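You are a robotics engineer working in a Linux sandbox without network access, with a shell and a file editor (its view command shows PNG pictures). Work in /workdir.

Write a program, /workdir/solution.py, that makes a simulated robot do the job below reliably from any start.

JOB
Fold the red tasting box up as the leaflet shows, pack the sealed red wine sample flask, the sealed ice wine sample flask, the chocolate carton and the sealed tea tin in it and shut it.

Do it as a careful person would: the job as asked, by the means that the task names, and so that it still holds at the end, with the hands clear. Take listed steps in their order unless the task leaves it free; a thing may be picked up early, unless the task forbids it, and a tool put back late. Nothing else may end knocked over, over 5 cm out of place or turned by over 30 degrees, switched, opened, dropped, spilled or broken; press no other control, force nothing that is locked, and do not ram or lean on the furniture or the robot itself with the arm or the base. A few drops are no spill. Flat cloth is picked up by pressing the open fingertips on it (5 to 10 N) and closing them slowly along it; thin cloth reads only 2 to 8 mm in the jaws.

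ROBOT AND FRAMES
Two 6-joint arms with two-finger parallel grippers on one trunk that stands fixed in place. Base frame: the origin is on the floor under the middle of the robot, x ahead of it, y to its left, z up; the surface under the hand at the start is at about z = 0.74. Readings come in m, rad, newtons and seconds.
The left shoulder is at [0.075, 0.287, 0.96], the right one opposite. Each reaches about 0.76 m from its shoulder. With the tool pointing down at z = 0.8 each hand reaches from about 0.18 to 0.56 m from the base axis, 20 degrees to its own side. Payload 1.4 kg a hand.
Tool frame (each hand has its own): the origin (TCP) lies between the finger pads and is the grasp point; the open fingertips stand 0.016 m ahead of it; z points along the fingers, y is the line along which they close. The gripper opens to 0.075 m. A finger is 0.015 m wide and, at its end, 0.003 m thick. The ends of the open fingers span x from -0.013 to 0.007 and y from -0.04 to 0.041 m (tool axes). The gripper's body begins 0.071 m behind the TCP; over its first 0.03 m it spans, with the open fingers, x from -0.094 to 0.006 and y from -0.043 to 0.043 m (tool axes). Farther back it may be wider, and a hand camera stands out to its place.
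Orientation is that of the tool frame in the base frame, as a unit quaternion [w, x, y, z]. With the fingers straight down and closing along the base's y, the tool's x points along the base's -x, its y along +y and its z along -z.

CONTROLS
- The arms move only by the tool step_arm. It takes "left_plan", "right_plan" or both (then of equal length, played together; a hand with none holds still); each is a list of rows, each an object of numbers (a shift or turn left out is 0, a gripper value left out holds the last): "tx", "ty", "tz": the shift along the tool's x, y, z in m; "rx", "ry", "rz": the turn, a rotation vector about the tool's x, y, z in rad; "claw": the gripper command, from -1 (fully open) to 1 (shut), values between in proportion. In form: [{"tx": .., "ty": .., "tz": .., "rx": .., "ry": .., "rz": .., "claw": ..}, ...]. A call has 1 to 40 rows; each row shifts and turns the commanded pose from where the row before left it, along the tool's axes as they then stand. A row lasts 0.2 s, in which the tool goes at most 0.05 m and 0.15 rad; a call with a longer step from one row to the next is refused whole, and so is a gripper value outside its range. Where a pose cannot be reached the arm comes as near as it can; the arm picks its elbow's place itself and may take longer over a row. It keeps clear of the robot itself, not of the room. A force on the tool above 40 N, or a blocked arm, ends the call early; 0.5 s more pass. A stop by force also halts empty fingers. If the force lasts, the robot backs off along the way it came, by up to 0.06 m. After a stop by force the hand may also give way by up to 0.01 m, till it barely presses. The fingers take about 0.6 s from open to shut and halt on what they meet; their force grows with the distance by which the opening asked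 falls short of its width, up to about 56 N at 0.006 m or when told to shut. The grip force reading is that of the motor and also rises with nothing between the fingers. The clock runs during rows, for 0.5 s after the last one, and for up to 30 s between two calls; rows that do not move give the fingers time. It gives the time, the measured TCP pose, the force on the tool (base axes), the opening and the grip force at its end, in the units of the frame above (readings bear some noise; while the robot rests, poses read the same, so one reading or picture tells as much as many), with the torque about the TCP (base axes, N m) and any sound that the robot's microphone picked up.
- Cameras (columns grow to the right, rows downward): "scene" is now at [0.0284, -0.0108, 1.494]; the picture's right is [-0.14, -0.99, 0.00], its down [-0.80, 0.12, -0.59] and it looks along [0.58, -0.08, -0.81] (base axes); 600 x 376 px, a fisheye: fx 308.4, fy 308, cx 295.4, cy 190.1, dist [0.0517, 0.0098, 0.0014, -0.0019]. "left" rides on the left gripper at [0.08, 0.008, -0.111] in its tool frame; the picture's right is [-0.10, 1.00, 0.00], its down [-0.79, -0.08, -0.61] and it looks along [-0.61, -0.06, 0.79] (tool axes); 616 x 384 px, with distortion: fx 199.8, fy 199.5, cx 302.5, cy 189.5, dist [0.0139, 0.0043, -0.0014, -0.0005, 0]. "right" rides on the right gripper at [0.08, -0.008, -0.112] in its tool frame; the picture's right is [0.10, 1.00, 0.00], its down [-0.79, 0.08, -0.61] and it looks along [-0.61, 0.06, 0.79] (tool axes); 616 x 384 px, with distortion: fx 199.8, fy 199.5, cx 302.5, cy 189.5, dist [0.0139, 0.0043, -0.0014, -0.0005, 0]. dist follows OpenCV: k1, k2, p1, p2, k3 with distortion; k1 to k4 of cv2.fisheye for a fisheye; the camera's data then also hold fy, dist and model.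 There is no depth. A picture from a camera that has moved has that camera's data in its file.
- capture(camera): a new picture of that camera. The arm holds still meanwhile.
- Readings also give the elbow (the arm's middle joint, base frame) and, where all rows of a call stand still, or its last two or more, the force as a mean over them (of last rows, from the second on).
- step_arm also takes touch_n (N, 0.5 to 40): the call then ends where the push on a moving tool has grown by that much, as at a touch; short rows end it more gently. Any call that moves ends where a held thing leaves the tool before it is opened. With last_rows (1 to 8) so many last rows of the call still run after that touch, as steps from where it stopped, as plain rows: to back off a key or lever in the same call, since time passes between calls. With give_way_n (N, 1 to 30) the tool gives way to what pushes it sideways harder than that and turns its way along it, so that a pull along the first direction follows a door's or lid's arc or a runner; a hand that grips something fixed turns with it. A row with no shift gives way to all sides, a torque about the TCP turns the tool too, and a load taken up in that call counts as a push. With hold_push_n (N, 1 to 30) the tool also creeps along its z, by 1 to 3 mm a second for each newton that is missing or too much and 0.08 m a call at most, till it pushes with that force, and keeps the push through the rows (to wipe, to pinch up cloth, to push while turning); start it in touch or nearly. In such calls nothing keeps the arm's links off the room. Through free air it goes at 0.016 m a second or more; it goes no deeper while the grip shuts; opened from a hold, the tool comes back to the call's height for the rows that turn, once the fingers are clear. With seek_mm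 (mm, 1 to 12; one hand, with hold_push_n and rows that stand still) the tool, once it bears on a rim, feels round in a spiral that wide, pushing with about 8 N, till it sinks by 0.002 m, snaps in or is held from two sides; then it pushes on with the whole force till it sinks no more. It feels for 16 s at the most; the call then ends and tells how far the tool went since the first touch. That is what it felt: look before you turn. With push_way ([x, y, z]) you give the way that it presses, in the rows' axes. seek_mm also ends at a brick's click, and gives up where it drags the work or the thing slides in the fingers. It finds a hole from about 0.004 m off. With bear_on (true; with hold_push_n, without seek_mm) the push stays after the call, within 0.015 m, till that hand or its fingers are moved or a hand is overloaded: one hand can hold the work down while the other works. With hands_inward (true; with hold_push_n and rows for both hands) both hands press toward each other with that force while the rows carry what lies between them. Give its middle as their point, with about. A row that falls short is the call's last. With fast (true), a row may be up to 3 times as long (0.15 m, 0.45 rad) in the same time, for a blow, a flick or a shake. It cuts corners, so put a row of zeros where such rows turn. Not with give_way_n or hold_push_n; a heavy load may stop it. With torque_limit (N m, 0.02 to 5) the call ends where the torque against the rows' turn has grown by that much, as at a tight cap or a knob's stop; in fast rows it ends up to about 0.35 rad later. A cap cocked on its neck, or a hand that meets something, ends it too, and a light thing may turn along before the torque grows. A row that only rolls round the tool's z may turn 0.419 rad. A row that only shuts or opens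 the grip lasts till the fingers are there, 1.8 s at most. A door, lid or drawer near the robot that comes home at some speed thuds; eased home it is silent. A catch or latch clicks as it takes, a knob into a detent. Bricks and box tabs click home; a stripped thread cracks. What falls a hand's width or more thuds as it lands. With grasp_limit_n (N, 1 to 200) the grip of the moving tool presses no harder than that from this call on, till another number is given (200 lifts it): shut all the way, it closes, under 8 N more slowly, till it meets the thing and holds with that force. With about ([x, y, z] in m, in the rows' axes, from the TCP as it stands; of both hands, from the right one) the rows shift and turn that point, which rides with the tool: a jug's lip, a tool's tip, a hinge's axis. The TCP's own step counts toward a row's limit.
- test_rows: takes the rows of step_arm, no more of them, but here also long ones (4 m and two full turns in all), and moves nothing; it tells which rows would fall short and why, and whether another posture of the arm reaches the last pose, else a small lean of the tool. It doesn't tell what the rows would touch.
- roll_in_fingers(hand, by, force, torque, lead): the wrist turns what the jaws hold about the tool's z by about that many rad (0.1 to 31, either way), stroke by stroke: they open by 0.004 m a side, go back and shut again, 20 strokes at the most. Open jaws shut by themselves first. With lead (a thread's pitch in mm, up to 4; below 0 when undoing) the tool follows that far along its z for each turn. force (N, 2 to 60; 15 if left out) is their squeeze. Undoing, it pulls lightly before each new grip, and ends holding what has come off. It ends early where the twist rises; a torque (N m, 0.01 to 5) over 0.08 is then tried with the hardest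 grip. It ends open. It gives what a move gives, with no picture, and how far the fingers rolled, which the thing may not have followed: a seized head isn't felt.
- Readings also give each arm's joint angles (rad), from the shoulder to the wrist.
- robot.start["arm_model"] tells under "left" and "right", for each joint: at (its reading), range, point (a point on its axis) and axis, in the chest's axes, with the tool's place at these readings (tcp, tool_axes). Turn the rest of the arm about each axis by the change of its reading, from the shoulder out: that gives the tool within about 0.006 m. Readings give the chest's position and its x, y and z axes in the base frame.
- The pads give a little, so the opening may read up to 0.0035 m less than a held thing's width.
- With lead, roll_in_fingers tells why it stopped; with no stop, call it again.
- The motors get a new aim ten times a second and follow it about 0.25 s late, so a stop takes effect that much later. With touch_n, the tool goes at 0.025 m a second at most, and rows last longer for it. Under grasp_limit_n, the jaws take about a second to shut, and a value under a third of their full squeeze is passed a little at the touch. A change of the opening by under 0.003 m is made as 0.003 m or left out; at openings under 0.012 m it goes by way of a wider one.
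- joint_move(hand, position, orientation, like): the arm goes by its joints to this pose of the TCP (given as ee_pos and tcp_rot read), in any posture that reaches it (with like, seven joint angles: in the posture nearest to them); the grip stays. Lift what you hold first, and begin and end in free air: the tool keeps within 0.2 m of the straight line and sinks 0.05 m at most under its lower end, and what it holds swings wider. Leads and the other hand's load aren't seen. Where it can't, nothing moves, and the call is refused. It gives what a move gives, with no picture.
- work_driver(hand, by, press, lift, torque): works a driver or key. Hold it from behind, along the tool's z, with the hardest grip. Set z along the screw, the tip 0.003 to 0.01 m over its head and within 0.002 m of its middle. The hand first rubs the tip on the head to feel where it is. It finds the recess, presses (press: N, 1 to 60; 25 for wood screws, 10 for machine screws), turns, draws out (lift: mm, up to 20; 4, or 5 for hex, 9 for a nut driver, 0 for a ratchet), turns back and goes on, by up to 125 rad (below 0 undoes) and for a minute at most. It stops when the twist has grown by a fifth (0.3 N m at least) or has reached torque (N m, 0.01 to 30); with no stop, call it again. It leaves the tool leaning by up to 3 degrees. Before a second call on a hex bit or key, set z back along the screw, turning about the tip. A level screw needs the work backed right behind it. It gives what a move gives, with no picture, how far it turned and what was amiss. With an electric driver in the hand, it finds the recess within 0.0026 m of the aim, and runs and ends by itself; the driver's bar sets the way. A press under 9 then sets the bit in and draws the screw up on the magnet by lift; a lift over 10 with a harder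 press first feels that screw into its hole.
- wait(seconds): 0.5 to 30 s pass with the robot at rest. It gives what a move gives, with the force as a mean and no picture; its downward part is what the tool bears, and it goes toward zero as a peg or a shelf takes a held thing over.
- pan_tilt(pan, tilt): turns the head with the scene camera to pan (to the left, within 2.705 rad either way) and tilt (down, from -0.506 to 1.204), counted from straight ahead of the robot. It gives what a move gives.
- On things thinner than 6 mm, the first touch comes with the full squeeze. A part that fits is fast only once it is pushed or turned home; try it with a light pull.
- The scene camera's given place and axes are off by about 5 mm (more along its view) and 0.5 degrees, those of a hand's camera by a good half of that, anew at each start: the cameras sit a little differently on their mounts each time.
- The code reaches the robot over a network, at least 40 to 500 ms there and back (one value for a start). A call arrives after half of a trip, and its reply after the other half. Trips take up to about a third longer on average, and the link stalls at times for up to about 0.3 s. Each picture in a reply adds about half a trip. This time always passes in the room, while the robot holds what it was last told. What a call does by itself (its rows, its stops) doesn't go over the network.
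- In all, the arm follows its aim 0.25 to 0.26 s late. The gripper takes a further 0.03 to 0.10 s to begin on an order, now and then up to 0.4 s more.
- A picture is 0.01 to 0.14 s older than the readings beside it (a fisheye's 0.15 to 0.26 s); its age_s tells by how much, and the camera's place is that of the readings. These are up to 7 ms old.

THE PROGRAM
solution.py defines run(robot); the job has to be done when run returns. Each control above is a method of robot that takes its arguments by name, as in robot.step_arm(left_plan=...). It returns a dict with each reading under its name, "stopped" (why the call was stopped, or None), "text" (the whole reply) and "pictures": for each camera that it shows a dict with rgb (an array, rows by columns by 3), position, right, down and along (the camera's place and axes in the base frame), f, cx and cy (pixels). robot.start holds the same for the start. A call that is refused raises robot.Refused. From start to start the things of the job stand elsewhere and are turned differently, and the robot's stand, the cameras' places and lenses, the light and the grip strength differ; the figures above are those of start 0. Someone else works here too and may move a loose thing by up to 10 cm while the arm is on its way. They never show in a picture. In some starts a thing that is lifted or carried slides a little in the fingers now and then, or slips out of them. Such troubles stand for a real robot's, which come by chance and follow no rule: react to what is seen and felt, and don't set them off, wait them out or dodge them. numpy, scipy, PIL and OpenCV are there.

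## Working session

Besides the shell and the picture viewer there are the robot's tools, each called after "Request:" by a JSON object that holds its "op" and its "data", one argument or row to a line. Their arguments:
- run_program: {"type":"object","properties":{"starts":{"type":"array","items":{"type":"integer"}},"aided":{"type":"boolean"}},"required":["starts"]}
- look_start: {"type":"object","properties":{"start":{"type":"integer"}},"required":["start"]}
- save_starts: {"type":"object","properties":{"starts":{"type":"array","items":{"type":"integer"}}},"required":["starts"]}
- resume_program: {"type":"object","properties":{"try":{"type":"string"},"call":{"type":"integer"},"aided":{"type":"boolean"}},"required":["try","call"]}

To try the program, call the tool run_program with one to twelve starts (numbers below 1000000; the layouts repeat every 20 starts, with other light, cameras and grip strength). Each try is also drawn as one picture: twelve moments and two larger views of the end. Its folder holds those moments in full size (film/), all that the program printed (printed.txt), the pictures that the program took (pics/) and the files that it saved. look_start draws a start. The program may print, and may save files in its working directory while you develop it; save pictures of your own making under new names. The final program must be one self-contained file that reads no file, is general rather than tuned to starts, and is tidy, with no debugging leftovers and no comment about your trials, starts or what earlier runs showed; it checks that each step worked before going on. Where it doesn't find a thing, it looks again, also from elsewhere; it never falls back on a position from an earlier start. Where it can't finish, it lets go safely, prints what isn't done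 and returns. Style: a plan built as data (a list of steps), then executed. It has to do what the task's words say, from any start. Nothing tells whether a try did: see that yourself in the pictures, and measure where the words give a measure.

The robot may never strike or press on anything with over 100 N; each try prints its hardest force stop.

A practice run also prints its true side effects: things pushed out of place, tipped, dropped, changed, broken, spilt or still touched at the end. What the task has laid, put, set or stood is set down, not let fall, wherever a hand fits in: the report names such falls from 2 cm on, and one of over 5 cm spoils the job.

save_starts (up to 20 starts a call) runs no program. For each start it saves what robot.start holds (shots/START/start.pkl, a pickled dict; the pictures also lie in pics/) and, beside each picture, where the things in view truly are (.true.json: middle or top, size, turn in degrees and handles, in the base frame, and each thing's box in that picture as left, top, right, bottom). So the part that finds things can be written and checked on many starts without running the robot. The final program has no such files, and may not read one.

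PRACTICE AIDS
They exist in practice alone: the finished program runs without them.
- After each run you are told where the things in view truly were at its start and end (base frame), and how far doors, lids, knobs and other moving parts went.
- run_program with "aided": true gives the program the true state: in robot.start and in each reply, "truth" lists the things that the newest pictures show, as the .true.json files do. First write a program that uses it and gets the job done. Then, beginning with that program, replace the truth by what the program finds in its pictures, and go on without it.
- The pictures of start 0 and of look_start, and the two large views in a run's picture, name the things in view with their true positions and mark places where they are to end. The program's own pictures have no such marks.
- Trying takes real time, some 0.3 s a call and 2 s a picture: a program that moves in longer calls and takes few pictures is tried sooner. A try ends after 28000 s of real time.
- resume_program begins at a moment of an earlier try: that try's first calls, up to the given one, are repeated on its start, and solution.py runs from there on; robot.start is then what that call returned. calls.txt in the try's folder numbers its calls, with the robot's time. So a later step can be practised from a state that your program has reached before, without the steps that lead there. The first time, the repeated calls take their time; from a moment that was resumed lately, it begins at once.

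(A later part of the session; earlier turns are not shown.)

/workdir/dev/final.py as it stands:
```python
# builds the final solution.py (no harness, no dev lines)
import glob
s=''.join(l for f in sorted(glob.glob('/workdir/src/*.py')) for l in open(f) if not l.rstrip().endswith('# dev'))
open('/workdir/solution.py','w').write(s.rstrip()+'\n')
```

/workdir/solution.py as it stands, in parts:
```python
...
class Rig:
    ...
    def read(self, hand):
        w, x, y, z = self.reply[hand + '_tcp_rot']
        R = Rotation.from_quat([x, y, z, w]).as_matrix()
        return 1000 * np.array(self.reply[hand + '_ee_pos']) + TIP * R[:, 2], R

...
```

```bash
cd /workdir; python3 dev/final.py; cp solution.py dev/final_075.py; awk 'length>120{print FILENAME": "FNR": "length}' solution.py; wc -l solution.py; grep -n 'dev\b\|truth\|open(' solution.py | head; python3 -m pyflakes solution.py 2>&1 | head; python3 -c "import ast;ast.parse(open('solution.py').read())"
```

```text
1974 solution.py
python3.13: No module named pyflakes
```

Request:
{"op": "run_program", "data": {
  "starts": [140,141,142,143,144,145,146,147,148,149,150,151]
}}

```text
start 140: the program ran to its end; ended at 937 s after 439 calls; force stops 0; side effects: none; picture: runs/075_start140/film.png
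truly, at the start (base frame, m): red tasting box middle [0.298, -0.033, 0.741], turned -76.0 degrees; sealed red wine sample flask middle [0.347, 0.212, 0.75], turned -92.0 degrees; red tasting box inside top [0.299, -0.033, 0.742], turned -76.0 degrees; sealed ice wine sample flask middle [0.459, 0.225, 0.75], turned -176.0 degrees; chocolate carton middle [0.3, -0.279, 0.75], turned -158.0 degrees; sealed tea tin middle [0.535, -0.22, 0.751], turned 14.0 degrees; red tasting box left back ear middle [0.354, 0.116, 0.741], turned to 0.0 degrees (shut 90.0, open 0.0); red tasting box right side middle [0.329, -0.162, 0.741], turned to 0.0 degrees (shut 90.0, open 0.0); red tasting box right back ear middle [0.416, -0.14, 0.741], turned to 0.0 degrees (shut 90.0, open 0.0); red tasting box left lid wing middle [0.445, 0.128, 0.741], turned to 0.0 degrees (shut 90.0, open 0.0); red tasting box left side middle [0.267, 0.095, 0.741], turned to 0.0 degrees (shut 90.0, open 0.0); red tasting box right front ear middle [0.24, -0.183, 0.741], turned to -0.0 degrees (shut 90.0, open 0.0); red tasting box right lid wing middle [0.502, -0.11, 0.741], turned to 0.0 degrees (shut 90.0, open 0.0); red tasting box back wall middle [0.386, -0.012, 0.741], turned to -0.0 degrees (shut 90.0, open 0.0); red tasting box lid middle [0.47, 0.008, 0.741], turned to -0.0 degrees (shut 90.0, open 0.0); red tasting box left front ear middle [0.178, 0.073, 0.741], turned to -0.0 degrees (shut 90.0, open 0.0)
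truly, at the end (base frame, m): red tasting box left lid wing middle [0.321, 0.103, 0.772], turned to 88.6 degrees (shut 90.0, open 0.0); red tasting box left side middle [0.321, 0.106, 0.767], turned to 89.3 degrees (shut 90.0, open 0.0); red tasting box right lid wing middle [0.33, -0.102, 0.772], turned to 91.3 degrees (shut 90.0, open 0.0); red tasting box right side middle [0.329, -0.106, 0.767], turned to 89.3 degrees (shut 90.0, open 0.0); red tasting box right front ear middle [0.266, -0.08, 0.767], turned to 89.6 degrees (shut 90.0, open 0.0); red tasting box left front ear middle [0.259, 0.074, 0.767], turned to 89.6 degrees (shut 90.0, open 0.0); red tasting box lid middle [0.328, 0.0, 0.792], turned to 91.2 degrees (shut 90.0, open 0.0); red tasting box wall top middle [0.262, -0.003, 0.793], turned to 90.8 degrees (shut 90.0, open 0.0); red tasting box lid flap middle [0.268, -0.003, 0.768], turned to 89.1 degrees (shut 90.0, open 0.0); red tasting box front wall middle [0.26, -0.003, 0.767], turned to 89.5 degrees (shut 90.0, open 0.0); red tasting box back wall middle [0.39, 0.003, 0.767], turned to 90.0 degrees (shut 90.0, open 0.0)
truly, parts that move: red tasting box left back ear turns from 90 (shut) to 0 (open) degrees: 0 at the start, -6.7 to 149.4 on the way, 89.6 at the end; red tasting box right side turns from 90 (shut) to 0 (open) degrees: 0 at the start, 0 to 138.8 on the way, 89.3 at the end; red tasting box right back ear turns from 90 (shut) to 0 (open) degrees: 0 at the start, -2.7 to 150.7 on the way, 89.6 at the end; red tasting box left lid wing turns from 90 (shut) to 0 (open) degrees: 0 at the start, 0 to 148.2 on the way, 88.6 at the end; red tasting box left side turns from 90 (shut) to 0 (open) degrees: 0 at the start, 0 to 140.9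 on the way, 89.3 at the end; red tasting box right front ear turns from 90 (shut) to 0 (open) degrees: -0 at the start, -2.7 to 150.2 on the way, 89.6 at the end; red tasting box right lid wing turns from 90 (shut) to 0 (open) degrees: 0 at the start, 0 to 152.6 on the way, 91.3 at the end; red tasting box back wall turns from 90 (shut) to 0 (open) degrees: -0 at the start, -4.2 to 90.5 on the way, 90 at the end
The box is folded, packed and shut.

start 141: the program ran to its end; ended at 1016 s after 428 calls; force stops 0; side effects: none; picture: runs/075_start141/film.png
truly, at the start (base frame, m): red tasting box middle [0.452, -0.095, 0.741], turned -100.0 degrees; sealed red wine sample flask middle [0.329, 0.117, 0.75], turned -95.0 degrees; red tasting box inside top [0.453, -0.095, 0.742], turned -100.0 degrees; sealed ice wine sample flask middle [0.548, 0.11, 0.75], turned 118.0 degrees; chocolate carton middle [0.534, -0.315, 0.75], turned -83.0 degrees; sealed tea tin middle [0.347, -0.439, 0.751], turned -121.0 degrees; red tasting box left front ear middle [0.386, 0.051, 0.741], turned to -0.0 degrees (shut 90.0, open 0.0); red tasting box right front ear middle [0.338, -0.208, 0.741], turned to -0.0 degrees (shut 90.0, open 0.0); red tasting box right side middle [0.428, -0.225, 0.741], turned to 0.0 degrees (shut 90.0, open 0.0); red tasting box inner wall middle [0.307, -0.068, 0.741], turned to -0.0 degrees (shut 90.0, open 0.0); red tasting box wall top middle [0.335, -0.073, 0.741], turned to -0.0 degrees (shut 90.0, open 0.0); red tasting box left side middle [0.476, 0.035, 0.741], turned to 0.0 degrees (shut 90.0, open 0.0); red tasting box front wall middle [0.363, -0.078, 0.741], turned to -0.0 degrees (shut 90.0, open 0.0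); red tasting box right back ear middle [0.516, -0.241, 0.741], turned to 0.0 degrees (shut 90.0, open 0.0); red tasting box left back ear middle [0.564, 0.018, 0.741], turned to 0.0 degrees (shut 90.0, open 0.0); red tasting box back wall middle [0.541, -0.111, 0.741], turned to -0.0 degrees (shut 90.0, open 0.0)
truly, at the end (base frame, m): red tasting box right side middle [0.323, -0.108, 0.767], turned to 89.4 degrees (shut 90.0, open 0.0); red tasting box right lid wing middle [0.325, -0.105, 0.77], turned to 88.8 degrees (shut 90.0, open 0.0); red tasting box left side middle [0.33, 0.104, 0.767], turned to 89.4 degrees (shut 90.0, open 0.0); red tasting box left lid wing middle [0.331, 0.1, 0.77], turned to 90.8 degrees (shut 90.0, open 0.0); red tasting box left front ear middle [0.267, 0.077, 0.767], turned to 89.6 degrees (shut 90.0, open 0.0); red tasting box right front ear middle [0.262, -0.077, 0.767], turned to 89.6 degrees (shut 90.0, open 0.0); red tasting box lid middle [0.331, -0.002, 0.79], turned to 93.1 degrees (shut 90.0, open 0.0); red tasting box wall top middle [0.264, 0.0, 0.793], turned to 92.7 degrees (shut 90.0, open 0.0); red tasting box inner wall middle [0.267, 0.0, 0.767], turned to 86.5 degrees (shut 90.0, open 0.0); red tasting box lid flap middle [0.27, 0.0, 0.765], turned to 87.0 degrees (shut 90.0, open 0.0); red tasting box front wall middle [0.262, 0.0, 0.767], turned to 89.5 degrees (shut 90.0, open 0.0); red tasting box back wall middle [0.391, -0.004, 0.767], turned to 89.6 degrees (shut 90.0, open 0.0)
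truly, parts that move: red tasting box left front ear turns from 90 (shut) to 0 (open) degrees: -0 at the start, -7.5 to 150.7 on the way, 89.6 at the end; red tasting box right front ear turns from 90 (shut) to 0 (open) degrees: -0 at the start, -5.5 to 149.3 on the way, 89.6 at the end; red tasting box right side turns from 90 (shut) to 0 (open) degrees: 0 at the start, 0 to 140.4 on the way, 89.4 at the end; red tasting box inner wall turns from 90 (shut) to 0 (open) degrees: -0 at the start, -0 to 104.7 on the way, 86.5 at the end; red tasting box wall top turns from 90 (shut) to 0 (open) degrees: -0 at the start, -0 to 102.4 on the way, 92.7 at the end; red tasting box left side turns from 90 (shut) to 0 (open) degrees: 0 at the start, 0 to 141.3 on the way, 89.4 at the end; red tasting box front wall turns from 90 (shut) to 0 (open) degrees: -0 at the start, -0 to 90.5 on the way, 89.5 at the end; red tasting box right back ear turns from 90 (shut) to 0 (open) degrees: 0 at the start, -5.5 to 148 on the way, 89.6 at the end
The box is folded, packed and shut.

start 142: the program ran to its end; ended at 919 s after 412 calls; force stops 0; side effects: none; picture: runs/075_start142/film.png
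truly, at the start (base frame, m): red tasting box middle [0.442, -0.083, 0.741], turned -101.0 degrees; sealed red wine sample flask middle [0.314, 0.188, 0.75], turned -87.0 degrees; red tasting box inside top [0.443, -0.084, 0.742], turned -101.0 degrees; sealed ice wine sample flask middle [0.504, 0.173, 0.75], turned -106.0 degrees; chocolate carton middle [0.282, -0.258, 0.75], turned -32.0 degrees; sealed tea tin middle [0.434, -0.36, 0.751], turned 26.0 degrees; red tasting box right front ear middle [0.327, -0.195, 0.741], turned to -0.0 degrees (shut 90.0, open 0.0); red tasting box inner wall middle [0.298, -0.055, 0.741], turned to -0.0 degrees (shut 90.0, open 0.0); red tasting box wall top middle [0.325, -0.061, 0.741], turned to -0.0 degrees (shut 90.0, open 0.0); red tasting box front wall middle [0.353, -0.066, 0.741], turned to -0.0 degrees (shut 90.0, open 0.0); red tasting box left front ear middle [0.377, 0.063, 0.741], turned to -0.0 degrees (shut 90.0, open 0.0); red tasting box right side middle [0.417, -0.213, 0.741], turned to 0.0 degrees (shut 90.0, open 0.0); red tasting box left side middle [0.467, 0.046, 0.741], turned to 0.0 degrees (shut 90.0, open 0.0); red tasting box right back ear middle [0.505, -0.23, 0.741], turned to 0.0 degrees (shut 90.0, open 0.0); red tasting box back wall middle [0.531, -0.101, 0.741], turned to -0.0 degrees (shut 90.0, open 0.0); red tasting box left back ear middle [0.555, 0.029, 0.741], turned to 0.0 degrees (shut 90.0, open 0.0)
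truly, at the end (base frame, m): red tasting box left side middle [0.334, 0.104, 0.767], turned to 89.4 degrees (shut 90.0, open 0.0); red tasting box left lid wing middle [0.335, 0.101, 0.77], turned to 89.1 degrees (shut 90.0, open 0.0); red tasting box right side middle [0.333, -0.108, 0.767], turned to 89.4 degrees (shut 90.0, open 0.0); red tasting box right lid wing middle [0.334, -0.105, 0.77], turned to 89.3 degrees (shut 90.0, open 0.0); red tasting box left front ear middle [0.271, 0.075, 0.767], turned to 89.6 degrees (shut 90.0, open 0.0); red tasting box right front ear middle [0.271, -0.079, 0.767], turned to 89.6 degrees (shut 90.0, open 0.0); red tasting box lid middle [0.337, -0.002, 0.79], turned to 92.7 degrees (shut 90.0, open 0.0); red tasting box wall top middle [0.271, -0.002, 0.793], turned to 92.7 degrees (shut 90.0, open 0.0); red tasting box inner wall middle [0.274, -0.002, 0.767], turned to 86.5 degrees (shut 90.0, open 0.0); red tasting box lid flap middle [0.276, -0.002, 0.765], turned to 87.5 degrees (shut 90.0, open 0.0); red tasting box front wall middle [0.268, -0.002, 0.767], turned to 89.5 degrees (shut 90.0, open 0.0); red tasting box back wall middle [0.398, -0.002, 0.767], turned to 89.9 degrees (shut 90.0, open 0.0)
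truly, parts that move: red tasting box right front ear turns from 90 (shut) to 0 (open) degrees: -0 at the start, -4.2 to 149.3 on the way, 89.6 at the end; red tasting box inner wall turns from 90 (shut) to 0 (open) degrees: -0 at the start, -0 to 106 on the way, 86.5 at the end; red tasting box wall top turns from 90 (shut) to 0 (open) degrees: -0 at the start, -0 to 102.9 on the way, 92.7 at the end; red tasting box front wall turns from 90 (shut) to 0 (open) degrees: -0 at the start, -0 to 90.5 on the way, 89.5 at the end; red tasting box left front ear turns from 90 (shut) to 0 (open) degrees: -0 at the start, -3.9 to 150.9 on the way, 89.6 at the end; red tasting box right side turns from 90 (shut) to 0 (open) degrees: 0 at the start, 0 to 139.7 on the way, 89.4 at the end; red tasting box left side turns from 90 (shut) to 0 (open) degrees: 0 at the start, 0 to 139.5 on the way, 89.4 at the end; red tasting box right back ear turns from 90 (shut) to 0 (open) degrees: 0 at the start, -4.2 to 146.4 on the way, 89.6 at the end
The box is folded, packed and shut.

start 143: the program ran to its end; ended at 887 s after 423 calls; force stops 0; side effects: none; picture: runs/075_start143/film.png
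truly, at the start (base frame, m): red tasting box middle [0.403, -0.071, 0.741], turned -90.0 degrees; sealed red wine sample flask middle [0.303, 0.128, 0.75], turned -93.0 degrees; red tasting box inside top [0.404, -0.071, 0.742], turned -90.0 degrees; sealed ice wine sample flask middle [0.475, 0.111, 0.75], turned -92.0 degrees; chocolate carton middle [0.332, -0.296, 0.75], turned -80.0 degrees; sealed tea tin middle [0.489, -0.336, 0.751], turned 147.0 degrees; red tasting box right front ear middle [0.312, -0.203, 0.741], turned to -0.0 degrees (shut 90.0, open 0.0); red tasting box right side middle [0.403, -0.203, 0.741], turned to 0.0 degrees (shut 90.0, open 0.0); red tasting box front wall middle [0.312, -0.071, 0.741], turned to -0.0 degrees (shut 90.0, open 0.0); red tasting box wall top middle [0.284, -0.072, 0.741], turned to -0.0 degrees (shut 90.0, open 0.0); red tasting box inner wall middle [0.256, -0.072, 0.741], turned to -0.0 degrees (shut 90.0, open 0.0); red tasting box left front ear middle [0.311, 0.06, 0.741], turned to -0.0 degrees (shut 90.0, open 0.0); red tasting box right back ear middle [0.493, -0.203, 0.741], turned to 0.0 degrees (shut 90.0, open 0.0); red tasting box left side middle [0.403, 0.061, 0.741], turned to 0.0 degrees (shut 90.0, open 0.0); red tasting box back wall middle [0.494, -0.071, 0.741], turned to -0.0 degrees (shut 90.0, open 0.0); red tasting box right lid wing middle [0.584, -0.193, 0.741], turned to 0.0 degrees (shut 90.0, open 0.0)
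truly, at the end (base frame, m): red tasting box right side middle [0.329, -0.11, 0.767], turned to 89.4 degrees (shut 90.0, open 0.0); red tasting box right lid wing middle [0.33, -0.106, 0.77], turned to 90.8 degrees (shut 90.0, open 0.0); red tasting box left side middle [0.321, 0.102, 0.767], turned to 89.4 degrees (shut 90.0, open 0.0); red tasting box left lid wing middle [0.322, 0.099, 0.77], turned to 89.4 degrees (shut 90.0, open 0.0); red tasting box right front ear middle [0.266, -0.083, 0.767], turned to 89.6 degrees (shut 90.0, open 0.0); red tasting box left front ear middle [0.26, 0.071, 0.767], turned to 89.6 degrees (shut 90.0, open 0.0); red tasting box lid middle [0.329, -0.004, 0.79], turned to 92.6 degrees (shut 90.0, open 0.0); red tasting box wall top middle [0.263, -0.006, 0.793], turned to 91.6 degrees (shut 90.0, open 0.0); red tasting box inner wall middle [0.265, -0.006, 0.767], turned to 87.6 degrees (shut 90.0, open 0.0); red tasting box lid flap middle [0.268, -0.006, 0.765], turned to 87.6 degrees (shut 90.0, open 0.0); red tasting box front wall middle [0.26, -0.006, 0.767], turned to 89.5 degrees (shut 90.0, open 0.0); red tasting box back wall middle [0.39, -0.002, 0.767], turned to 90.1 degrees (shut 90.0, open 0.0)
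truly, parts that move: red tasting box right front ear turns from 90 (shut) to 0 (open) degrees: -0 at the start, -6.8 to 148.4 on the way, 89.6 at the end; red tasting box right side turns from 90 (shut) to 0 (open) degrees: 0 at the start, 0 to 141 on the way, 89.4 at the end; red tasting box front wall turns from 90 (shut) to 0 (open) degrees: -0 at the start, -0 to 90.5 on the way, 89.5 at the end; red tasting box wall top turns from 90 (shut) to 0 (open) degrees: -0 at the start, -0 to 102.6 on the way, 91.6 at the end; red tasting box inner wall turns from 90 (shut) to 0 (open) degrees: -0 at the start, -0 to 104.7 on the way, 87.6 at the end; red tasting box left front ear turns from 90 (shut) to 0 (open) degrees: -0 at the start, -4.1 to 150.8 on the way, 89.6 at the end; red tasting box right back ear turns from 90 (shut) to 0 (open) degrees: 0 at the start, -6.7 to 148.9 on the way, 89.7 at the end; red tasting box left side turns from 90 (shut) to 0 (open) degrees: 0 at the start, 0 to 139.6 on the way, 89.4 at the end
The box is folded, packed and shut.

start 144: the program ran to its end; ended at 930 s after 382 calls; force stops 0; side effects: none; picture: runs/075_start144/film.png
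truly, at the start (base frame, m): red tasting box middle [0.413, 0.011, 0.741], turned -126.0 degrees; sealed red wine sample flask middle [0.3, 0.222, 0.75], turned -103.0 degrees; red tasting box inside top [0.413, 0.01, 0.742], turned -126.0 degrees; sealed ice wine sample flask middle [0.526, 0.22, 0.75], turned 100.0 degrees; chocolate carton middle [0.332, -0.235, 0.75], turned 172.0 degrees; sealed tea tin middle [0.466, -0.278, 0.751], turned 133.0 degrees; red tasting box right front ear middle [0.261, -0.041, 0.741], turned to -0.0 degrees (shut 90.0, open 0.0); red tasting box right side middle [0.335, -0.096, 0.741], turned to 0.0 degrees (shut 90.0, open 0.0); red tasting box right back ear middle [0.408, -0.148, 0.741], turned to 0.0 degrees (shut 90.0, open 0.0); red tasting box front wall middle [0.339, 0.065, 0.741], turned to -0.0 degrees (shut 90.0, open 0.0); red tasting box wall top middle [0.316, 0.081, 0.741], turned to -0.0 degrees (shut 90.0, open 0.0); red tasting box inner wall middle [0.294, 0.098, 0.741], turned to -0.0 degrees (shut 90.0, open 0.0); red tasting box back wall middle [0.486, -0.042, 0.741], turned to -0.0 degrees (shut 90.0, open 0.0); red tasting box right lid wing middle [0.487, -0.194, 0.741], turned to 0.0 degrees (shut 90.0, open 0.0); red tasting box lid middle [0.556, -0.094, 0.741], turned to -0.0 degrees (shut 90.0, open 0.0); red tasting box left front ear middle [0.416, 0.172, 0.741], turned to -0.0 degrees (shut 90.0, open 0.0)
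truly, at the end (base frame, m): red tasting box middle [0.336, -0.002, 0.741], turned -92.0 degrees; red tasting box left lid wing middle [0.341, 0.1, 0.773], turned to 91.3 degrees (shut 90.0, open 0.0); red tasting box left side middle [0.339, 0.104, 0.767], turned to 89.4 degrees (shut 90.0, open 0.0); red tasting box right lid wing middle [0.335, -0.104, 0.773], turned to 90.5 degrees (shut 90.0, open 0.0); red tasting box right side middle [0.333, -0.108, 0.767], turned to 89.4 degrees (shut 90.0, open 0.0); red tasting box left front ear middle [0.276, 0.077, 0.767], turned to 89.6 degrees (shut 90.0, open 0.0); red tasting box right front ear middle [0.271, -0.077, 0.767], turned to 89.6 degrees (shut 90.0, open 0.0); red tasting box lid middle [0.342, -0.002, 0.793], turned to 92.4 degrees (shut 90.0, open 0.0); red tasting box wall top middle [0.273, 0.0, 0.793], turned to 92.0 degrees (shut 90.0, open 0.0); red tasting box lid flap middle [0.28, 0.0, 0.771], turned to 87.4 degrees (shut 90.0, open 0.0); red tasting box inner wall middle [0.276, 0.0, 0.767], turned to 87.3 degrees (shut 90.0, open 0.0); red tasting box front wall middle [0.271, 0.0, 0.767], turned to 89.5 degrees (shut 90.0, open 0.0); red tasting box back wall middle [0.402, -0.004, 0.767], turned to 87.7 degrees (shut 90.0, open 0.0)
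truly, parts that move: red tasting box right front ear turns from 90 (shut) to 0 (open) degrees: -0 at the start, -5.8 to 149.1 on the way, 89.6 at the end; red tasting box right side turns from 90 (shut) to 0 (open) degrees: 0 at the start, 0 to 140.5 on the way, 89.4 at the end; red tasting box right back ear turns from 90 (shut) to 0 (open) degrees: 0 at the start, -5.8 to 149.5 on the way, 89.5 at the end; red tasting box front wall turns from 90 (shut) to 0 (open) degrees: -0 at the start, -0 to 90.5 on the way, 89.5 at the end; red tasting box wall top turns from 90 (shut) to 0 (open) degrees: -0 at the start, -0 to 102.9 on the way, 92 at the end; red tasting box inner wall turns from 90 (shut) to 0 (open) degrees: -0 at the start, -0 to 106.2 on the way, 87.3 at the end; red tasting box back wall turns from 90 (shut) to 0 (open) degrees: -0 at the start, -1.8 to 90.5 on the way, 87.7 at the end; red tasting box right lid wing turns from 90 (shut) to 0 (open) degrees: 0 at the start, 0 to 151.3 on the way, 90.5 at the end
The box is folded, packed and shut.

start 145: the program ran to its end; ended at 1214 s after 481 calls; force stops 0; side effects: none; picture: runs/075_start145/film.png
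truly, at the start (base frame, m): red tasting box middle [0.437, 0.126, 0.741], turned -83.0 degrees; sealed red wine sample flask middle [0.378, 0.318, 0.75], turned -91.0 degrees; red tasting box inside top [0.438, 0.126, 0.742], turned -83.0 degrees; sealed ice wine sample flask middle [0.594, 0.33, 0.75], turned -123.0 degrees; chocolate carton middle [0.279, -0.176, 0.75], turned -161.0 degrees; sealed tea tin middle [0.574, -0.07, 0.751], turned -41.0 degrees; red tasting box left front ear middle [0.33, 0.245, 0.741], turned to -0.0 degrees (shut 90.0, open 0.0); red tasting box right front ear middle [0.362, -0.016, 0.741], turned to -0.0 degrees (shut 90.0, open 0.0); red tasting box left side middle [0.421, 0.257, 0.741], turned to 0.0 degrees (shut 90.0, open 0.0); red tasting box front wall middle [0.347, 0.115, 0.741], turned to -0.0 degrees (shut 90.0, open 0.0); red tasting box wall top middle [0.319, 0.111, 0.741], turned to -0.0 degrees (shut 90.0, open 0.0); red tasting box inner wall middle [0.291, 0.108, 0.741], turned to -0.0 degrees (shut 90.0, open 0.0); red tasting box left back ear middle [0.51, 0.268, 0.741], turned to 0.0 degrees (shut 90.0, open 0.0); red tasting box right side middle [0.453, -0.005, 0.741], turned to 0.0 degrees (shut 90.0, open 0.0); red tasting box back wall middle [0.527, 0.137, 0.741], turned to -0.0 degrees (shut 90.0, open 0.0); red tasting box left lid wing middle [0.601, 0.269, 0.741], turned to 0.0 degrees (shut 90.0, open 0.0)
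truly, at the end (base frame, m): red tasting box left side middle [0.331, 0.105, 0.767], turned to 89.6 degrees (shut 90.0, open 0.0); red tasting box left lid wing middle [0.334, 0.101, 0.771], turned to 91.1 degrees (shut 90.0, open 0.0); red tasting box right side middle [0.336, -0.107, 0.767], turned to 89.6 degrees (shut 90.0, open 0.0); red tasting box right lid wing middle [0.339, -0.103, 0.771], turned to 90.2 degrees (shut 90.0, open 0.0); red tasting box right front ear middle [0.273, -0.08, 0.767], turned to 89.6 degrees (shut 90.0, open 0.0); red tasting box left front ear middle [0.269, 0.074, 0.767], turned to 89.6 degrees (shut 90.0, open 0.0); red tasting box lid middle [0.339, -0.001, 0.791], turned to 94.2 degrees (shut 90.0, open 0.0); red tasting box wall top middle [0.271, -0.003, 0.793], turned to 94.5 degrees (shut 90.0, open 0.0); red tasting box lid flap middle [0.278, -0.002, 0.767], turned to 85.7 degrees (shut 90.0, open 0.0); red tasting box inner wall middle [0.274, -0.003, 0.767], turned to 84.7 degrees (shut 90.0, open 0.0); red tasting box front wall middle [0.269, -0.003, 0.767], turned to 89.5 degrees (shut 90.0, open 0.0); red tasting box back wall middle [0.399, 0.0, 0.767], turned to 87.8 degrees (shut 90.0, open 0.0)
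truly, parts that move: red tasting box left front ear turns from 90 (shut) to 0 (open) degrees: -0 at the start, -5.1 to 148.7 on the way, 89.6 at the end; red tasting box right front ear turns from 90 (shut) to 0 (open) degrees: -0 at the start, -4.4 to 149.6 on the way, 89.6 at the end; red tasting box left side turns from 90 (shut) to 0 (open) degrees: 0 at the start, 0 to 140.1 on the way, 89.6 at the end; red tasting box front wall turns from 90 (shut) to 0 (open) degrees: -0 at the start, -0 to 90.1 on the way, 89.5 at the end; red tasting box wall top turns from 90 (shut) to 0 (open) degrees: -0 at the start, -0 to 99.6 on the way, 94.5 at the end; red tasting box inner wall turns from 90 (shut) to 0 (open) degrees: -0 at the start, -0 to 105.9 on the way, 84.7 at the end; red tasting box left back ear turns from 90 (shut) to 0 (open) degrees: 0 at the start, -5.1 to 149.3 on the way, 89.5 at the end; red tasting box right side turns from 90 (shut) to 0 (open) degrees: 0 at the start, 0 to 139.8 on the way, 89.6 at the end
The box is folded, packed and shut.

start 146: the program ran to its end; ended at 899 s after 440 calls; force stops 0; side effects: none; picture: runs/075_start146/film.png
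truly, at the start (base frame, m): red tasting box middle [0.326, 0.002, 0.741], turned -119.0 degrees; sealed red wine sample flask middle [0.252, 0.248, 0.75], turned 88.0 degrees; red tasting box inside top [0.327, 0.001, 0.742], turned -119.0 degrees; sealed ice wine sample flask middle [0.465, 0.203, 0.75], turned -108.0 degrees; chocolate carton middle [0.349, -0.215, 0.75], turned 106.0 degrees; sealed tea tin middle [0.463, -0.286, 0.751], turned 23.0 degrees; red tasting box left front ear middle [0.311, 0.161, 0.741], turned to -0.0 degrees (shut 90.0, open 0.0); red tasting box left side middle [0.391, 0.117, 0.741], turned to 0.0 degrees (shut 90.0, open 0.0); red tasting box front wall middle [0.247, 0.046, 0.741], turned to -0.0 degrees (shut 90.0, open 0.0); red tasting box wall top middle [0.222, 0.06, 0.741], turned to -0.0 degrees (shut 90.0, open 0.0); red tasting box right back ear middle [0.34, -0.157, 0.741], turned to 0.0 degrees (shut 90.0, open 0.0); red tasting box right side middle [0.262, -0.114, 0.741], turned to 0.0 degrees (shut 90.0, open 0.0); red tasting box inner wall middle [0.198, 0.074, 0.741], turned to -0.0 degrees (shut 90.0, open 0.0); red tasting box left back ear middle [0.469, 0.073, 0.741], turned to 0.0 degrees (shut 90.0, open 0.0); red tasting box right lid wing middle [0.425, -0.193, 0.741], turned to 0.0 degrees (shut 90.0, open 0.0); red tasting box right front ear middle [0.182, -0.069, 0.741], turned to -0.0 degrees (shut 90.0, open 0.0)
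truly, at the end (base frame, m): red tasting box left side middle [0.323, 0.106, 0.767], turned to 89.4 degrees (shut 90.0, open 0.0); red tasting box left lid wing middle [0.325, 0.102, 0.77], turned to 90.6 degrees (shut 90.0, open 0.0); red tasting box right side middle [0.327, -0.106, 0.767], turned to 89.4 degrees (shut 90.0, open 0.0); red tasting box right lid wing middle [0.329, -0.102, 0.77], turned to 90.9 degrees (shut 90.0, open 0.0); red tasting box left front ear middle [0.261, 0.076, 0.767], turned to 89.6 degrees (shut 90.0, open 0.0); red tasting box right front ear middle [0.264, -0.078, 0.767], turned to 89.6 degrees (shut 90.0, open 0.0); red tasting box lid middle [0.329, 0.0, 0.79], turned to 93.1 degrees (shut 90.0, open 0.0); red tasting box wall top middle [0.263, -0.001, 0.793], turned to 92.9 degrees (shut 90.0, open 0.0); red tasting box inner wall middle [0.265, -0.001, 0.767], turned to 86.3 degrees (shut 90.0, open 0.0); red tasting box lid flap middle [0.268, -0.001, 0.765], turned to 87.0 degrees (shut 90.0, open 0.0); red tasting box front wall middle [0.26, -0.001, 0.767], turned to 89.5 degrees (shut 90.0, open 0.0); red tasting box back wall middle [0.39, 0.001, 0.767], turned to 89.7 degrees (shut 90.0, open 0.0)
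truly, parts that move: red tasting box left front ear turns from 90 (shut) to 0 (open) degrees: -0 at the start, -6.5 to 148.9 on the way, 89.6 at the end; red tasting box left side turns from 90 (shut) to 0 (open) degrees: 0 at the start, 0 to 140.8 on the way, 89.4 at the end; red tasting box front wall turns from 90 (shut) to 0 (open) degrees: -0 at the start, -0 to 90.5 on the way, 89.5 at the end; red tasting box wall top turns from 90 (shut) to 0 (open) degrees: -0 at the start, -0 to 102.6 on the way, 92.9 at the end; red tasting box right back ear turns from 90 (shut) to 0 (open) degrees: 0 at the start, -2.4 to 149.4 on the way, 89.6 at the end; red tasting box right side turns from 90 (shut) to 0 (open) degrees: 0 at the start, 0 to 138.6 on the way, 89.4 at the end; red tasting box inner wall turns from 90 (shut) to 0 (open) degrees: -0 at the start, -0 to 104.1 on the way, 86.3 at the end; red tasting box left back ear turns from 90 (shut) to 0 (open) degrees: 0 at the start, -6.4 to 146.6 on the way, 89.6 at the end
The box is folded, packed and shut.

start 147: the program ran to its end; ended at 1028 s after 425 calls; force stops 0; side effects: none; picture: runs/075_start147/film.png
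truly, at the start (base frame, m): red tasting box middle [0.406, 0.021, 0.741], turned -109.0 degrees; sealed red wine sample flask middle [0.313, 0.277, 0.75], turned -99.0 degrees; red tasting box inside top [0.407, 0.02, 0.742], turned -109.0 degrees; sealed ice wine sample flask middle [0.493, 0.282, 0.75], turned -98.0 degrees; chocolate carton middle [0.307, -0.217, 0.75], turned -22.0 degrees; sealed tea tin middle [0.498, -0.225, 0.751], turned 124.0 degrees; red tasting box left front ear middle [0.362, 0.175, 0.741], turned to -0.0 degrees (shut 90.0, open 0.0); red tasting box left side middle [0.449, 0.146, 0.741], turned to 0.0 degrees (shut 90.0, open 0.0); red tasting box front wall middle [0.32, 0.051, 0.741], turned to -0.0 degrees (shut 90.0, open 0.0); red tasting box wall top middle [0.293, 0.06, 0.741], turned to -0.0 degrees (shut 90.0, open 0.0); red tasting box inner wall middle [0.267, 0.069, 0.741], turned to -0.0 degrees (shut 90.0, open 0.0); red tasting box right front ear middle [0.276, -0.074, 0.741], turned to -0.0 degrees (shut 90.0, open 0.0); red tasting box left back ear middle [0.534, 0.116, 0.741], turned to 0.0 degrees (shut 90.0, open 0.0); red tasting box right side middle [0.362, -0.104, 0.741], turned to 0.0 degrees (shut 90.0, open 0.0); red tasting box back wall middle [0.491, -0.009, 0.741], turned to -0.0 degrees (shut 90.0, open 0.0); red tasting box right back ear middle [0.447, -0.133, 0.741], turned to 0.0 degrees (shut 90.0, open 0.0)
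truly, at the end (base frame, m): red tasting box left side middle [0.337, 0.109, 0.767], turned to 89.4 degrees (shut 90.0, open 0.0); red tasting box left lid wing middle [0.338, 0.105, 0.77], turned to 90.9 degrees (shut 90.0, open 0.0); red tasting box right side middle [0.332, -0.103, 0.767], turned to 89.4 degrees (shut 90.0, open 0.0); red tasting box right lid wing middle [0.334, -0.099, 0.77], turned to 90.2 degrees (shut 90.0, open 0.0); red tasting box left front ear middle [0.274, 0.081, 0.767], turned to 89.6 degrees (shut 90.0, open 0.0); red tasting box right front ear middle [0.271, -0.073, 0.767], turned to 89.6 degrees (shut 90.0, open 0.0); red tasting box lid middle [0.338, 0.003, 0.79], turned to 93.0 degrees (shut 90.0, open 0.0); red tasting box wall top middle [0.272, 0.004, 0.793], turned to 92.8 degrees (shut 90.0, open 0.0); red tasting box inner wall middle [0.275, 0.004, 0.767], turned to 86.4 degrees (shut 90.0, open 0.0); red tasting box lid flap middle [0.278, 0.004, 0.765], turned to 87.2 degrees (shut 90.0, open 0.0); red tasting box front wall middle [0.27, 0.004, 0.767], turned to 89.5 degrees (shut 90.0, open 0.0); red tasting box back wall middle [0.399, 0.002, 0.767], turned to 89.7 degrees (shut 90.0, open 0.0)
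truly, parts that move: red tasting box left front ear turns from 90 (shut) to 0 (open) degrees: -0 at the start, -6.9 to 149 on the way, 89.6 at the end; red tasting box left side turns from 90 (shut) to 0 (open) degrees: 0 at the start, 0 to 141.1 on the way, 89.4 at the end; red tasting box front wall turns from 90 (shut) to 0 (open) degrees: -0 at the start, -0 to 90.1 on the way, 89.5 at the end; red tasting box wall top turns from 90 (shut) to 0 (open) degrees: -0 at the start, -0 to 100 on the way, 92.8 at the end; red tasting box inner wall turns from 90 (shut) to 0 (open) degrees: -0 at the start, -0 to 106.9 on the way, 86.4 at the end; red tasting box right front ear turns from 90 (shut) to 0 (open) degrees: -0 at the start, -5.5 to 149.9 on the way, 89.6 at the end; red tasting box left back ear turns from 90 (shut) to 0 (open) degrees: 0 at the start, -6.9 to 150.2 on the way, 89.6 at the end; red tasting box right side turns from 90 (shut) to 0 (open) degrees: 0 at the start, 0 to 140.3 on the way, 89.4 at the end
The box is folded, packed and shut.

start 148: the program ran to its end; ended at 896 s after 419 calls; force stops 0; side effects: none; picture: runs/075_start148/film.png
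truly, at the start (base frame, m): red tasting box middle [0.406, 0.012, 0.741], turned -95.0 degrees; sealed red wine sample flask middle [0.348, 0.291, 0.75], turned -89.0 degrees; red tasting box inside top [0.408, 0.012, 0.742], turned -95.0 degrees; sealed ice wine sample flask middle [0.5, 0.269, 0.75], turned -99.0 degrees; chocolate carton middle [0.305, -0.2, 0.75], turned 175.0 degrees; sealed tea tin middle [0.508, -0.208, 0.751], turned 46.0 degrees; red tasting box left front ear middle [0.327, 0.152, 0.741], turned to -0.0 degrees (shut 90.0, open 0.0); red tasting box left side middle [0.419, 0.144, 0.741], turned to 0.0 degrees (shut 90.0, open 0.0); red tasting box right front ear middle [0.303, -0.111, 0.741], turned to -0.0 degrees (shut 90.0, open 0.0); red tasting box right side middle [0.394, -0.119, 0.741], turned to 0.0 degrees (shut 90.0, open 0.0); red tasting box front wall middle [0.316, 0.021, 0.741], turned to -0.0 degrees (shut 90.0, open 0.0); red tasting box wall top middle [0.288, 0.023, 0.741], turned to -0.0 degrees (shut 90.0, open 0.0); red tasting box inner wall middle [0.26, 0.026, 0.741], turned to -0.0 degrees (shut 90.0, open 0.0); red tasting box left back ear middle [0.508, 0.135, 0.741], turned to 0.0 degrees (shut 90.0, open 0.0); red tasting box right back ear middle [0.484, -0.127, 0.741], turned to 0.0 degrees (shut 90.0, open 0.0); red tasting box back wall middle [0.497, 0.004, 0.741], turned to -0.0 degrees (shut 90.0, open 0.0)
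truly, at the end (base frame, m): red tasting box middle [0.325, 0.004, 0.741], turned -91.0 degrees; red tasting box left lid wing middle [0.328, 0.107, 0.773], turned to 90.5 degrees (shut 90.0, open 0.0); red tasting box left side middle [0.326, 0.111, 0.767], turned to 89.4 degrees (shut 90.0, open 0.0); red tasting box right lid wing middle [0.327, -0.098, 0.773], turned to 90.0 degrees (shut 90.0, open 0.0); red tasting box right side middle [0.324, -0.102, 0.767], turned to 89.4 degrees (shut 90.0, open 0.0); red tasting box left front ear middle [0.263, 0.082, 0.767], turned to 89.6 degrees (shut 90.0, open 0.0); red tasting box right front ear middle [0.262, -0.072, 0.767], turned to 89.6 degrees (shut 90.0, open 0.0); red tasting box lid middle [0.331, 0.004, 0.793], turned to 92.6 degrees (shut 90.0, open 0.0); red tasting box wall top middle [0.263, 0.005, 0.793], turned to 92.2 degrees (shut 90.0, open 0.0); red tasting box lid flap middle [0.269, 0.005, 0.77], turned to 87.2 degrees (shut 90.0, open 0.0); red tasting box inner wall middle [0.265, 0.005, 0.767], turned to 87.0 degrees (shut 90.0, open 0.0); red tasting box front wall middle [0.26, 0.005, 0.767], turned to 89.5 degrees (shut 90.0, open 0.0); red tasting box back wall middle [0.391, 0.004, 0.767], turned to 87.7 degrees (shut 90.0, open 0.0)
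truly, parts that move: red tasting box left front ear turns from 90 (shut) to 0 (open) degrees: -0 at the start, -5.2 to 148.5 on the way, 89.6 at the end; red tasting box left side turns from 90 (shut) to 0 (open) degrees: 0 at the start, 0 to 140.2 on the way, 89.4 at the end; red tasting box right front ear turns from 90 (shut) to 0 (open) degrees: -0 at the start, -3.2 to 150.1 on the way, 89.6 at the end; red tasting box right side turns from 90 (shut) to 0 (open) degrees: 0 at the start, 0 to 139.1 on the way, 89.4 at the end; red tasting box front wall turns from 90 (shut) to 0 (open) degrees: -0 at the start, -0 to 90.5 on the way, 89.5 at the end; red tasting box wall top turns from 90 (shut) to 0 (open) degrees: -0 at the start, -0 to 102.7 on the way, 92.2 at the end; red tasting box inner wall turns from 90 (shut) to 0 (open) degrees: -0 at the start, -0 to 106.4 on the way, 87 at the end; red tasting box left back ear turns from 90 (shut) to 0 (open) degrees: 0 at the start, -5.2 to 146.7 on the way, 89.5 at the end
The box is folded, packed and shut.

start 149: the program ran to its end; ended at 914 s after 431 calls; force stops 0; side effects: none; picture: runs/075_start149/film.png
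truly, at the start (base frame, m): red tasting box middle [0.367, -0.014, 0.741], turned -103.0 degrees; sealed red wine sample flask middle [0.255, 0.173, 0.751], turned 97.0 degrees; red tasting box inside top [0.368, -0.015, 0.742], turned -103.0 degrees; sealed ice wine sample flask middle [0.482, 0.157, 0.75], turned -87.0 degrees; chocolate carton middle [0.426, -0.29, 0.75], turned -12.0 degrees; sealed tea tin middle [0.237, -0.344, 0.751], turned -166.0 degrees; red tasting box left front ear middle [0.307, 0.135, 0.741], turned to -0.0 degrees (shut 90.0, open 0.0); red tasting box left side middle [0.397, 0.114, 0.741], turned to -0.0 degrees (shut 90.0, open 0.0); red tasting box front wall middle [0.279, 0.006, 0.741], turned to 0.0 degrees (shut 90.0, open 0.0); red tasting box wall top middle [0.251, 0.012, 0.741], turned to 0.0 degrees (shut 90.0, open 0.0); red tasting box inner wall middle [0.224, 0.018, 0.741], turned to 0.0 degrees (shut 90.0, open 0.0); red tasting box left back ear middle [0.484, 0.094, 0.741], turned to 0.0 degrees (shut 90.0, open 0.0); red tasting box right side middle [0.338, -0.143, 0.741], turned to -0.0 degrees (shut 90.0, open 0.0); red tasting box back wall middle [0.456, -0.035, 0.741], turned to -0.0 degrees (shut 90.0, open 0.0); red tasting box right back ear middle [0.425, -0.163, 0.741], turned to 0.0 degrees (shut 90.0, open 0.0); red tasting box right front ear middle [0.249, -0.122, 0.741], turned to 0.0 degrees (shut 90.0, open 0.0)
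truly, at the end (base frame, m): red tasting box left side middle [0.336, 0.107, 0.767], turned to 89.4 degrees (shut 90.0, open 0.0); red tasting box left lid wing middle [0.337, 0.103, 0.77], turned to 91.1 degrees (shut 90.0, open 0.0); red tasting box right side middle [0.328, -0.105, 0.767], turned to 89.4 degrees (shut 90.0, open 0.0); red tasting box right lid wing middle [0.33, -0.101, 0.77], turned to 90.7 degrees (shut 90.0, open 0.0); red tasting box left front ear middle [0.273, 0.081, 0.767], turned to 89.6 degrees (shut 90.0, open 0.0); red tasting box right front ear middle [0.267, -0.073, 0.767], turned to 89.6 degrees (shut 90.0, open 0.0); red tasting box wall top middle [0.27, 0.004, 0.793], turned to 92.5 degrees (shut 90.0, open 0.0); red tasting box lid middle [0.336, 0.001, 0.79], turned to 92.9 degrees (shut 90.0, open 0.0); red tasting box inner wall middle [0.273, 0.004, 0.767], turned to 86.7 degrees (shut 90.0, open 0.0); red tasting box lid flap middle [0.275, 0.003, 0.765], turned to 87.3 degrees (shut 90.0, open 0.0); red tasting box front wall middle [0.268, 0.004, 0.767], turned to 89.5 degrees (shut 90.0, open 0.0); red tasting box back wall middle [0.397, -0.001, 0.767], turned to 90.0 degrees (shut 90.0, open 0.0)
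truly, parts that move: red tasting box left front ear turns from 90 (shut) to 0 (open) degrees: -0 at the start, -5.6 to 150.5 on the way, 89.6 at the end; red tasting box left side turns from 90 (shut) to 0 (open) degrees: -0 at the start, -0 to 140.4 on the way, 89.4 at the end; red tasting box front wall turns from 90 (shut) to 0 (open) degrees: 0 at the start, 0 to 90.5 on the way, 89.5 at the end; red tasting box wall top turns from 90 (shut) to 0 (open) degrees: 0 at the start, 0 to 102.6 on the way, 92.5 at the end; red tasting box inner wall turns from 90 (shut) to 0 (open) degrees: 0 at the start, 0 to 102.3 on the way, 86.7 at the end; red tasting box left back ear turns from 90 (shut) to 0 (open) degrees: 0 at the start, -5.6 to 150.3 on the way, 89.6 at the end; red tasting box right side turns from 90 (shut) to 0 (open) degrees: -0 at the start, -0 to 138.4 on the way, 89.4 at the end; red tasting box back wall turns from 90 (shut) to 0 (open) degrees: -0 at the start, -1.8 to 90.5 on the way, 90 at the end
The box is folded, packed and shut.

start 150: the program ran to its end; ended at 936 s after 397 calls; force stops 0; side effects: none; picture: runs/075_start150/film.png
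truly, at the start (base frame, m): red tasting box middle [0.427, -0.125, 0.741], turned -69.0 degrees; sealed red wine sample flask middle [0.336, 0.11, 0.75], turned -90.0 degrees; red tasting box inside top [0.428, -0.125, 0.742], turned -69.0 degrees; sealed ice wine sample flask middle [0.533, 0.137, 0.75], turned 83.0 degrees; chocolate carton middle [0.404, -0.379, 0.75], turned -10.0 degrees; sealed tea tin middle [0.522, -0.326, 0.751], turned 153.0 degrees; red tasting box right front ear middle [0.39, -0.281, 0.741], turned to -0.0 degrees (shut 90.0, open 0.0); red tasting box left front ear middle [0.294, -0.036, 0.741], turned to -0.0 degrees (shut 90.0, open 0.0); red tasting box wall top middle [0.316, -0.169, 0.741], turned to -0.0 degrees (shut 90.0, open 0.0); red tasting box front wall middle [0.343, -0.158, 0.741], turned to -0.0 degrees (shut 90.0, open 0.0); red tasting box inner wall middle [0.29, -0.179, 0.741], turned to -0.0 degrees (shut 90.0, open 0.0); red tasting box left side middle [0.379, -0.002, 0.741], turned to 0.0 degrees (shut 90.0, open 0.0); red tasting box right side middle [0.475, -0.248, 0.741], turned to 0.0 degrees (shut 90.0, open 0.0); red tasting box left back ear middle [0.463, 0.03, 0.741], turned to 0.0 degrees (shut 90.0, open 0.0); red tasting box right back ear middle [0.559, -0.215, 0.741], turned to 0.0 degrees (shut 90.0, open 0.0); red tasting box back wall middle [0.512, -0.092, 0.741], turned to -0.0 degrees (shut 90.0, open 0.0)
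truly, at the end (base frame, m): red tasting box left side middle [0.326, 0.105, 0.767], turned to 89.5 degrees (shut 90.0, open 0.0); red tasting box left lid wing middle [0.328, 0.102, 0.771], turned to 89.2 degrees (shut 90.0, open 0.0); red tasting box right side middle [0.327, -0.107, 0.767], turned to 89.5 degrees (shut 90.0, open 0.0); red tasting box right lid wing middle [0.33, -0.103, 0.771], turned to 90.4 degrees (shut 90.0, open 0.0); red tasting box left front ear middle [0.264, 0.076, 0.767], turned to 89.6 degrees (shut 90.0, open 0.0); red tasting box right front ear middle [0.265, -0.078, 0.767], turned to 89.6 degrees (shut 90.0, open 0.0); red tasting box lid middle [0.332, -0.001, 0.79], turned to 93.6 degrees (shut 90.0, open 0.0); red tasting box wall top middle [0.264, -0.001, 0.793], turned to 93.3 degrees (shut 90.0, open 0.0); red tasting box inner wall middle [0.267, -0.001, 0.767], turned to 85.9 degrees (shut 90.0, open 0.0); red tasting box lid flap middle [0.27, -0.001, 0.766], turned to 86.4 degrees (shut 90.0, open 0.0); red tasting box front wall middle [0.262, -0.001, 0.767], turned to 89.5 degrees (shut 90.0, open 0.0); red tasting box back wall middle [0.392, -0.001, 0.767], turned to 88.7 degrees (shut 90.0, open 0.0)
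truly, parts that move: red tasting box right front ear turns from 90 (shut) to 0 (open) degrees: -0 at the start, -4.7 to 150.8 on the way, 89.6 at the end; red tasting box left front ear turns from 90 (shut) to 0 (open) degrees: -0 at the start, -3.7 to 148.2 on the way, 89.6 at the end; red tasting box wall top turns from 90 (shut) to 0 (open) degrees: -0 at the start, -0 to 103 on the way, 93.3 at the end; red tasting box front wall turns from 90 (shut) to 0 (open) degrees: -0 at the start, -0 to 90.5 on the way, 89.5 at the end; red tasting box inner wall turns from 90 (shut) to 0 (open) degrees: -0 at the start, -0 to 103.5 on the way, 85.9 at the end; red tasting box left side turns from 90 (shut) to 0 (open) degrees: 0 at the start, 0 to 139.4 on the way, 89.5 at the end; red tasting box right side turns from 90 (shut) to 0 (open) degrees: 0 at the start, 0 to 140 on the way, 89.5 at the end; red tasting box left back ear turns from 90 (shut) to 0 (open) degrees: 0 at the start, -3.7 to 149.5 on the way, 89.5 at the end
The box is folded, packed and shut.

start 151: the program ran to its end; ended at 940 s after 437 calls; force stops 0; side effects: none; picture: runs/075_start151/film.png
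truly, at the start (base frame, m): red tasting box middle [0.402, 0.047, 0.741], turned -89.0 degrees; sealed red wine sample flask middle [0.308, 0.283, 0.75], turned -85.0 degrees; red tasting box inside top [0.404, 0.047, 0.742], turned -89.0 degrees; sealed ice wine sample flask middle [0.555, 0.259, 0.75], turned -101.0 degrees; chocolate carton middle [0.324, -0.217, 0.75], turned 43.0 degrees; sealed tea tin middle [0.478, -0.19, 0.751], turned 95.0 degrees; red tasting box right front ear middle [0.312, -0.085, 0.741], turned to -0.0 degrees (shut 90.0, open 0.0); red tasting box left front ear middle [0.31, 0.178, 0.741], turned to -0.0 degrees (shut 90.0, open 0.0); red tasting box left side middle [0.401, 0.179, 0.741], turned to 0.0 degrees (shut 90.0, open 0.0); red tasting box right side middle [0.404, -0.085, 0.741], turned to 0.0 degrees (shut 90.0, open 0.0); red tasting box front wall middle [0.312, 0.047, 0.741], turned to -0.0 degrees (shut 90.0, open 0.0); red tasting box wall top middle [0.283, 0.046, 0.741], turned to -0.0 degrees (shut 90.0, open 0.0); red tasting box left back ear middle [0.491, 0.18, 0.741], turned to 0.0 degrees (shut 90.0, open 0.0); red tasting box inner wall middle [0.255, 0.046, 0.741], turned to -0.0 degrees (shut 90.0, open 0.0); red tasting box right back ear middle [0.494, -0.084, 0.741], turned to 0.0 degrees (shut 90.0, open 0.0); red tasting box back wall middle [0.493, 0.048, 0.741], turned to -0.0 degrees (shut 90.0, open 0.0)
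truly, at the end (base frame, m): red tasting box left side middle [0.323, 0.108, 0.767], turned to 89.4 degrees (shut 90.0, open 0.0); red tasting box left lid wing middle [0.324, 0.103, 0.771], turned to 90.8 degrees (shut 90.0, open 0.0); red tasting box right lid wing middle [0.325, -0.101, 0.771], turned to 90.7 degrees (shut 90.0, open 0.0); red tasting box right side middle [0.324, -0.105, 0.767], turned to 89.4 degrees (shut 90.0, open 0.0); red tasting box left front ear middle [0.26, 0.078, 0.767], turned to 89.6 degrees (shut 90.0, open 0.0); red tasting box right front ear middle [0.261, -0.076, 0.767], turned to 89.6 degrees (shut 90.0, open 0.0); red tasting box lid middle [0.327, 0.001, 0.791], turned to 92.6 degrees (shut 90.0, open 0.0); red tasting box wall top middle [0.261, 0.001, 0.793], turned to 92.4 degrees (shut 90.0, open 0.0); red tasting box lid flap middle [0.266, 0.001, 0.766], turned to 87.6 degrees (shut 90.0, open 0.0); red tasting box inner wall middle [0.264, 0.001, 0.767], turned to 86.8 degrees (shut 90.0, open 0.0); red tasting box front wall middle [0.258, 0.001, 0.767], turned to 89.5 degrees (shut 90.0, open 0.0); red tasting box back wall middle [0.388, 0.002, 0.767], turned to 89.6 degrees (shut 90.0, open 0.0)
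truly, parts that move: red tasting box right front ear turns from 90 (shut) to 0 (open) degrees: -0 at the start, -3.8 to 149.5 on the way, 89.6 at the end; red tasting box left front ear turns from 90 (shut) to 0 (open) degrees: -0 at the start, -4.6 to 147.8 on the way, 89.6 at the end; red tasting box left side turns from 90 (shut) to 0 (open) degrees: 0 at the start, 0 to 139.9 on the way, 89.4 at the end; red tasting box right side turns from 90 (shut) to 0 (open) degrees: 0 at the start, 0 to 139.4 on the way, 89.4 at the end; red tasting box front wall turns from 90 (shut) to 0 (open) degrees: -0 at the start, -0 to 90.5 on the way, 89.5 at the end; red tasting box wall top turns from 90 (shut) to 0 (open) degrees: -0 at the start, -0 to 102.5 on the way, 92.4 at the end; red tasting box left back ear turns from 90 (shut) to 0 (open) degrees: 0 at the start, -4.5 to 147.2 on the way, 89.6 at the end; red tasting box inner wall turns from 90 (shut) to 0 (open) degrees: -0 at the start, -0 to 103.9 on the way, 86.8 at the end
The box is folded, packed and shut.
```

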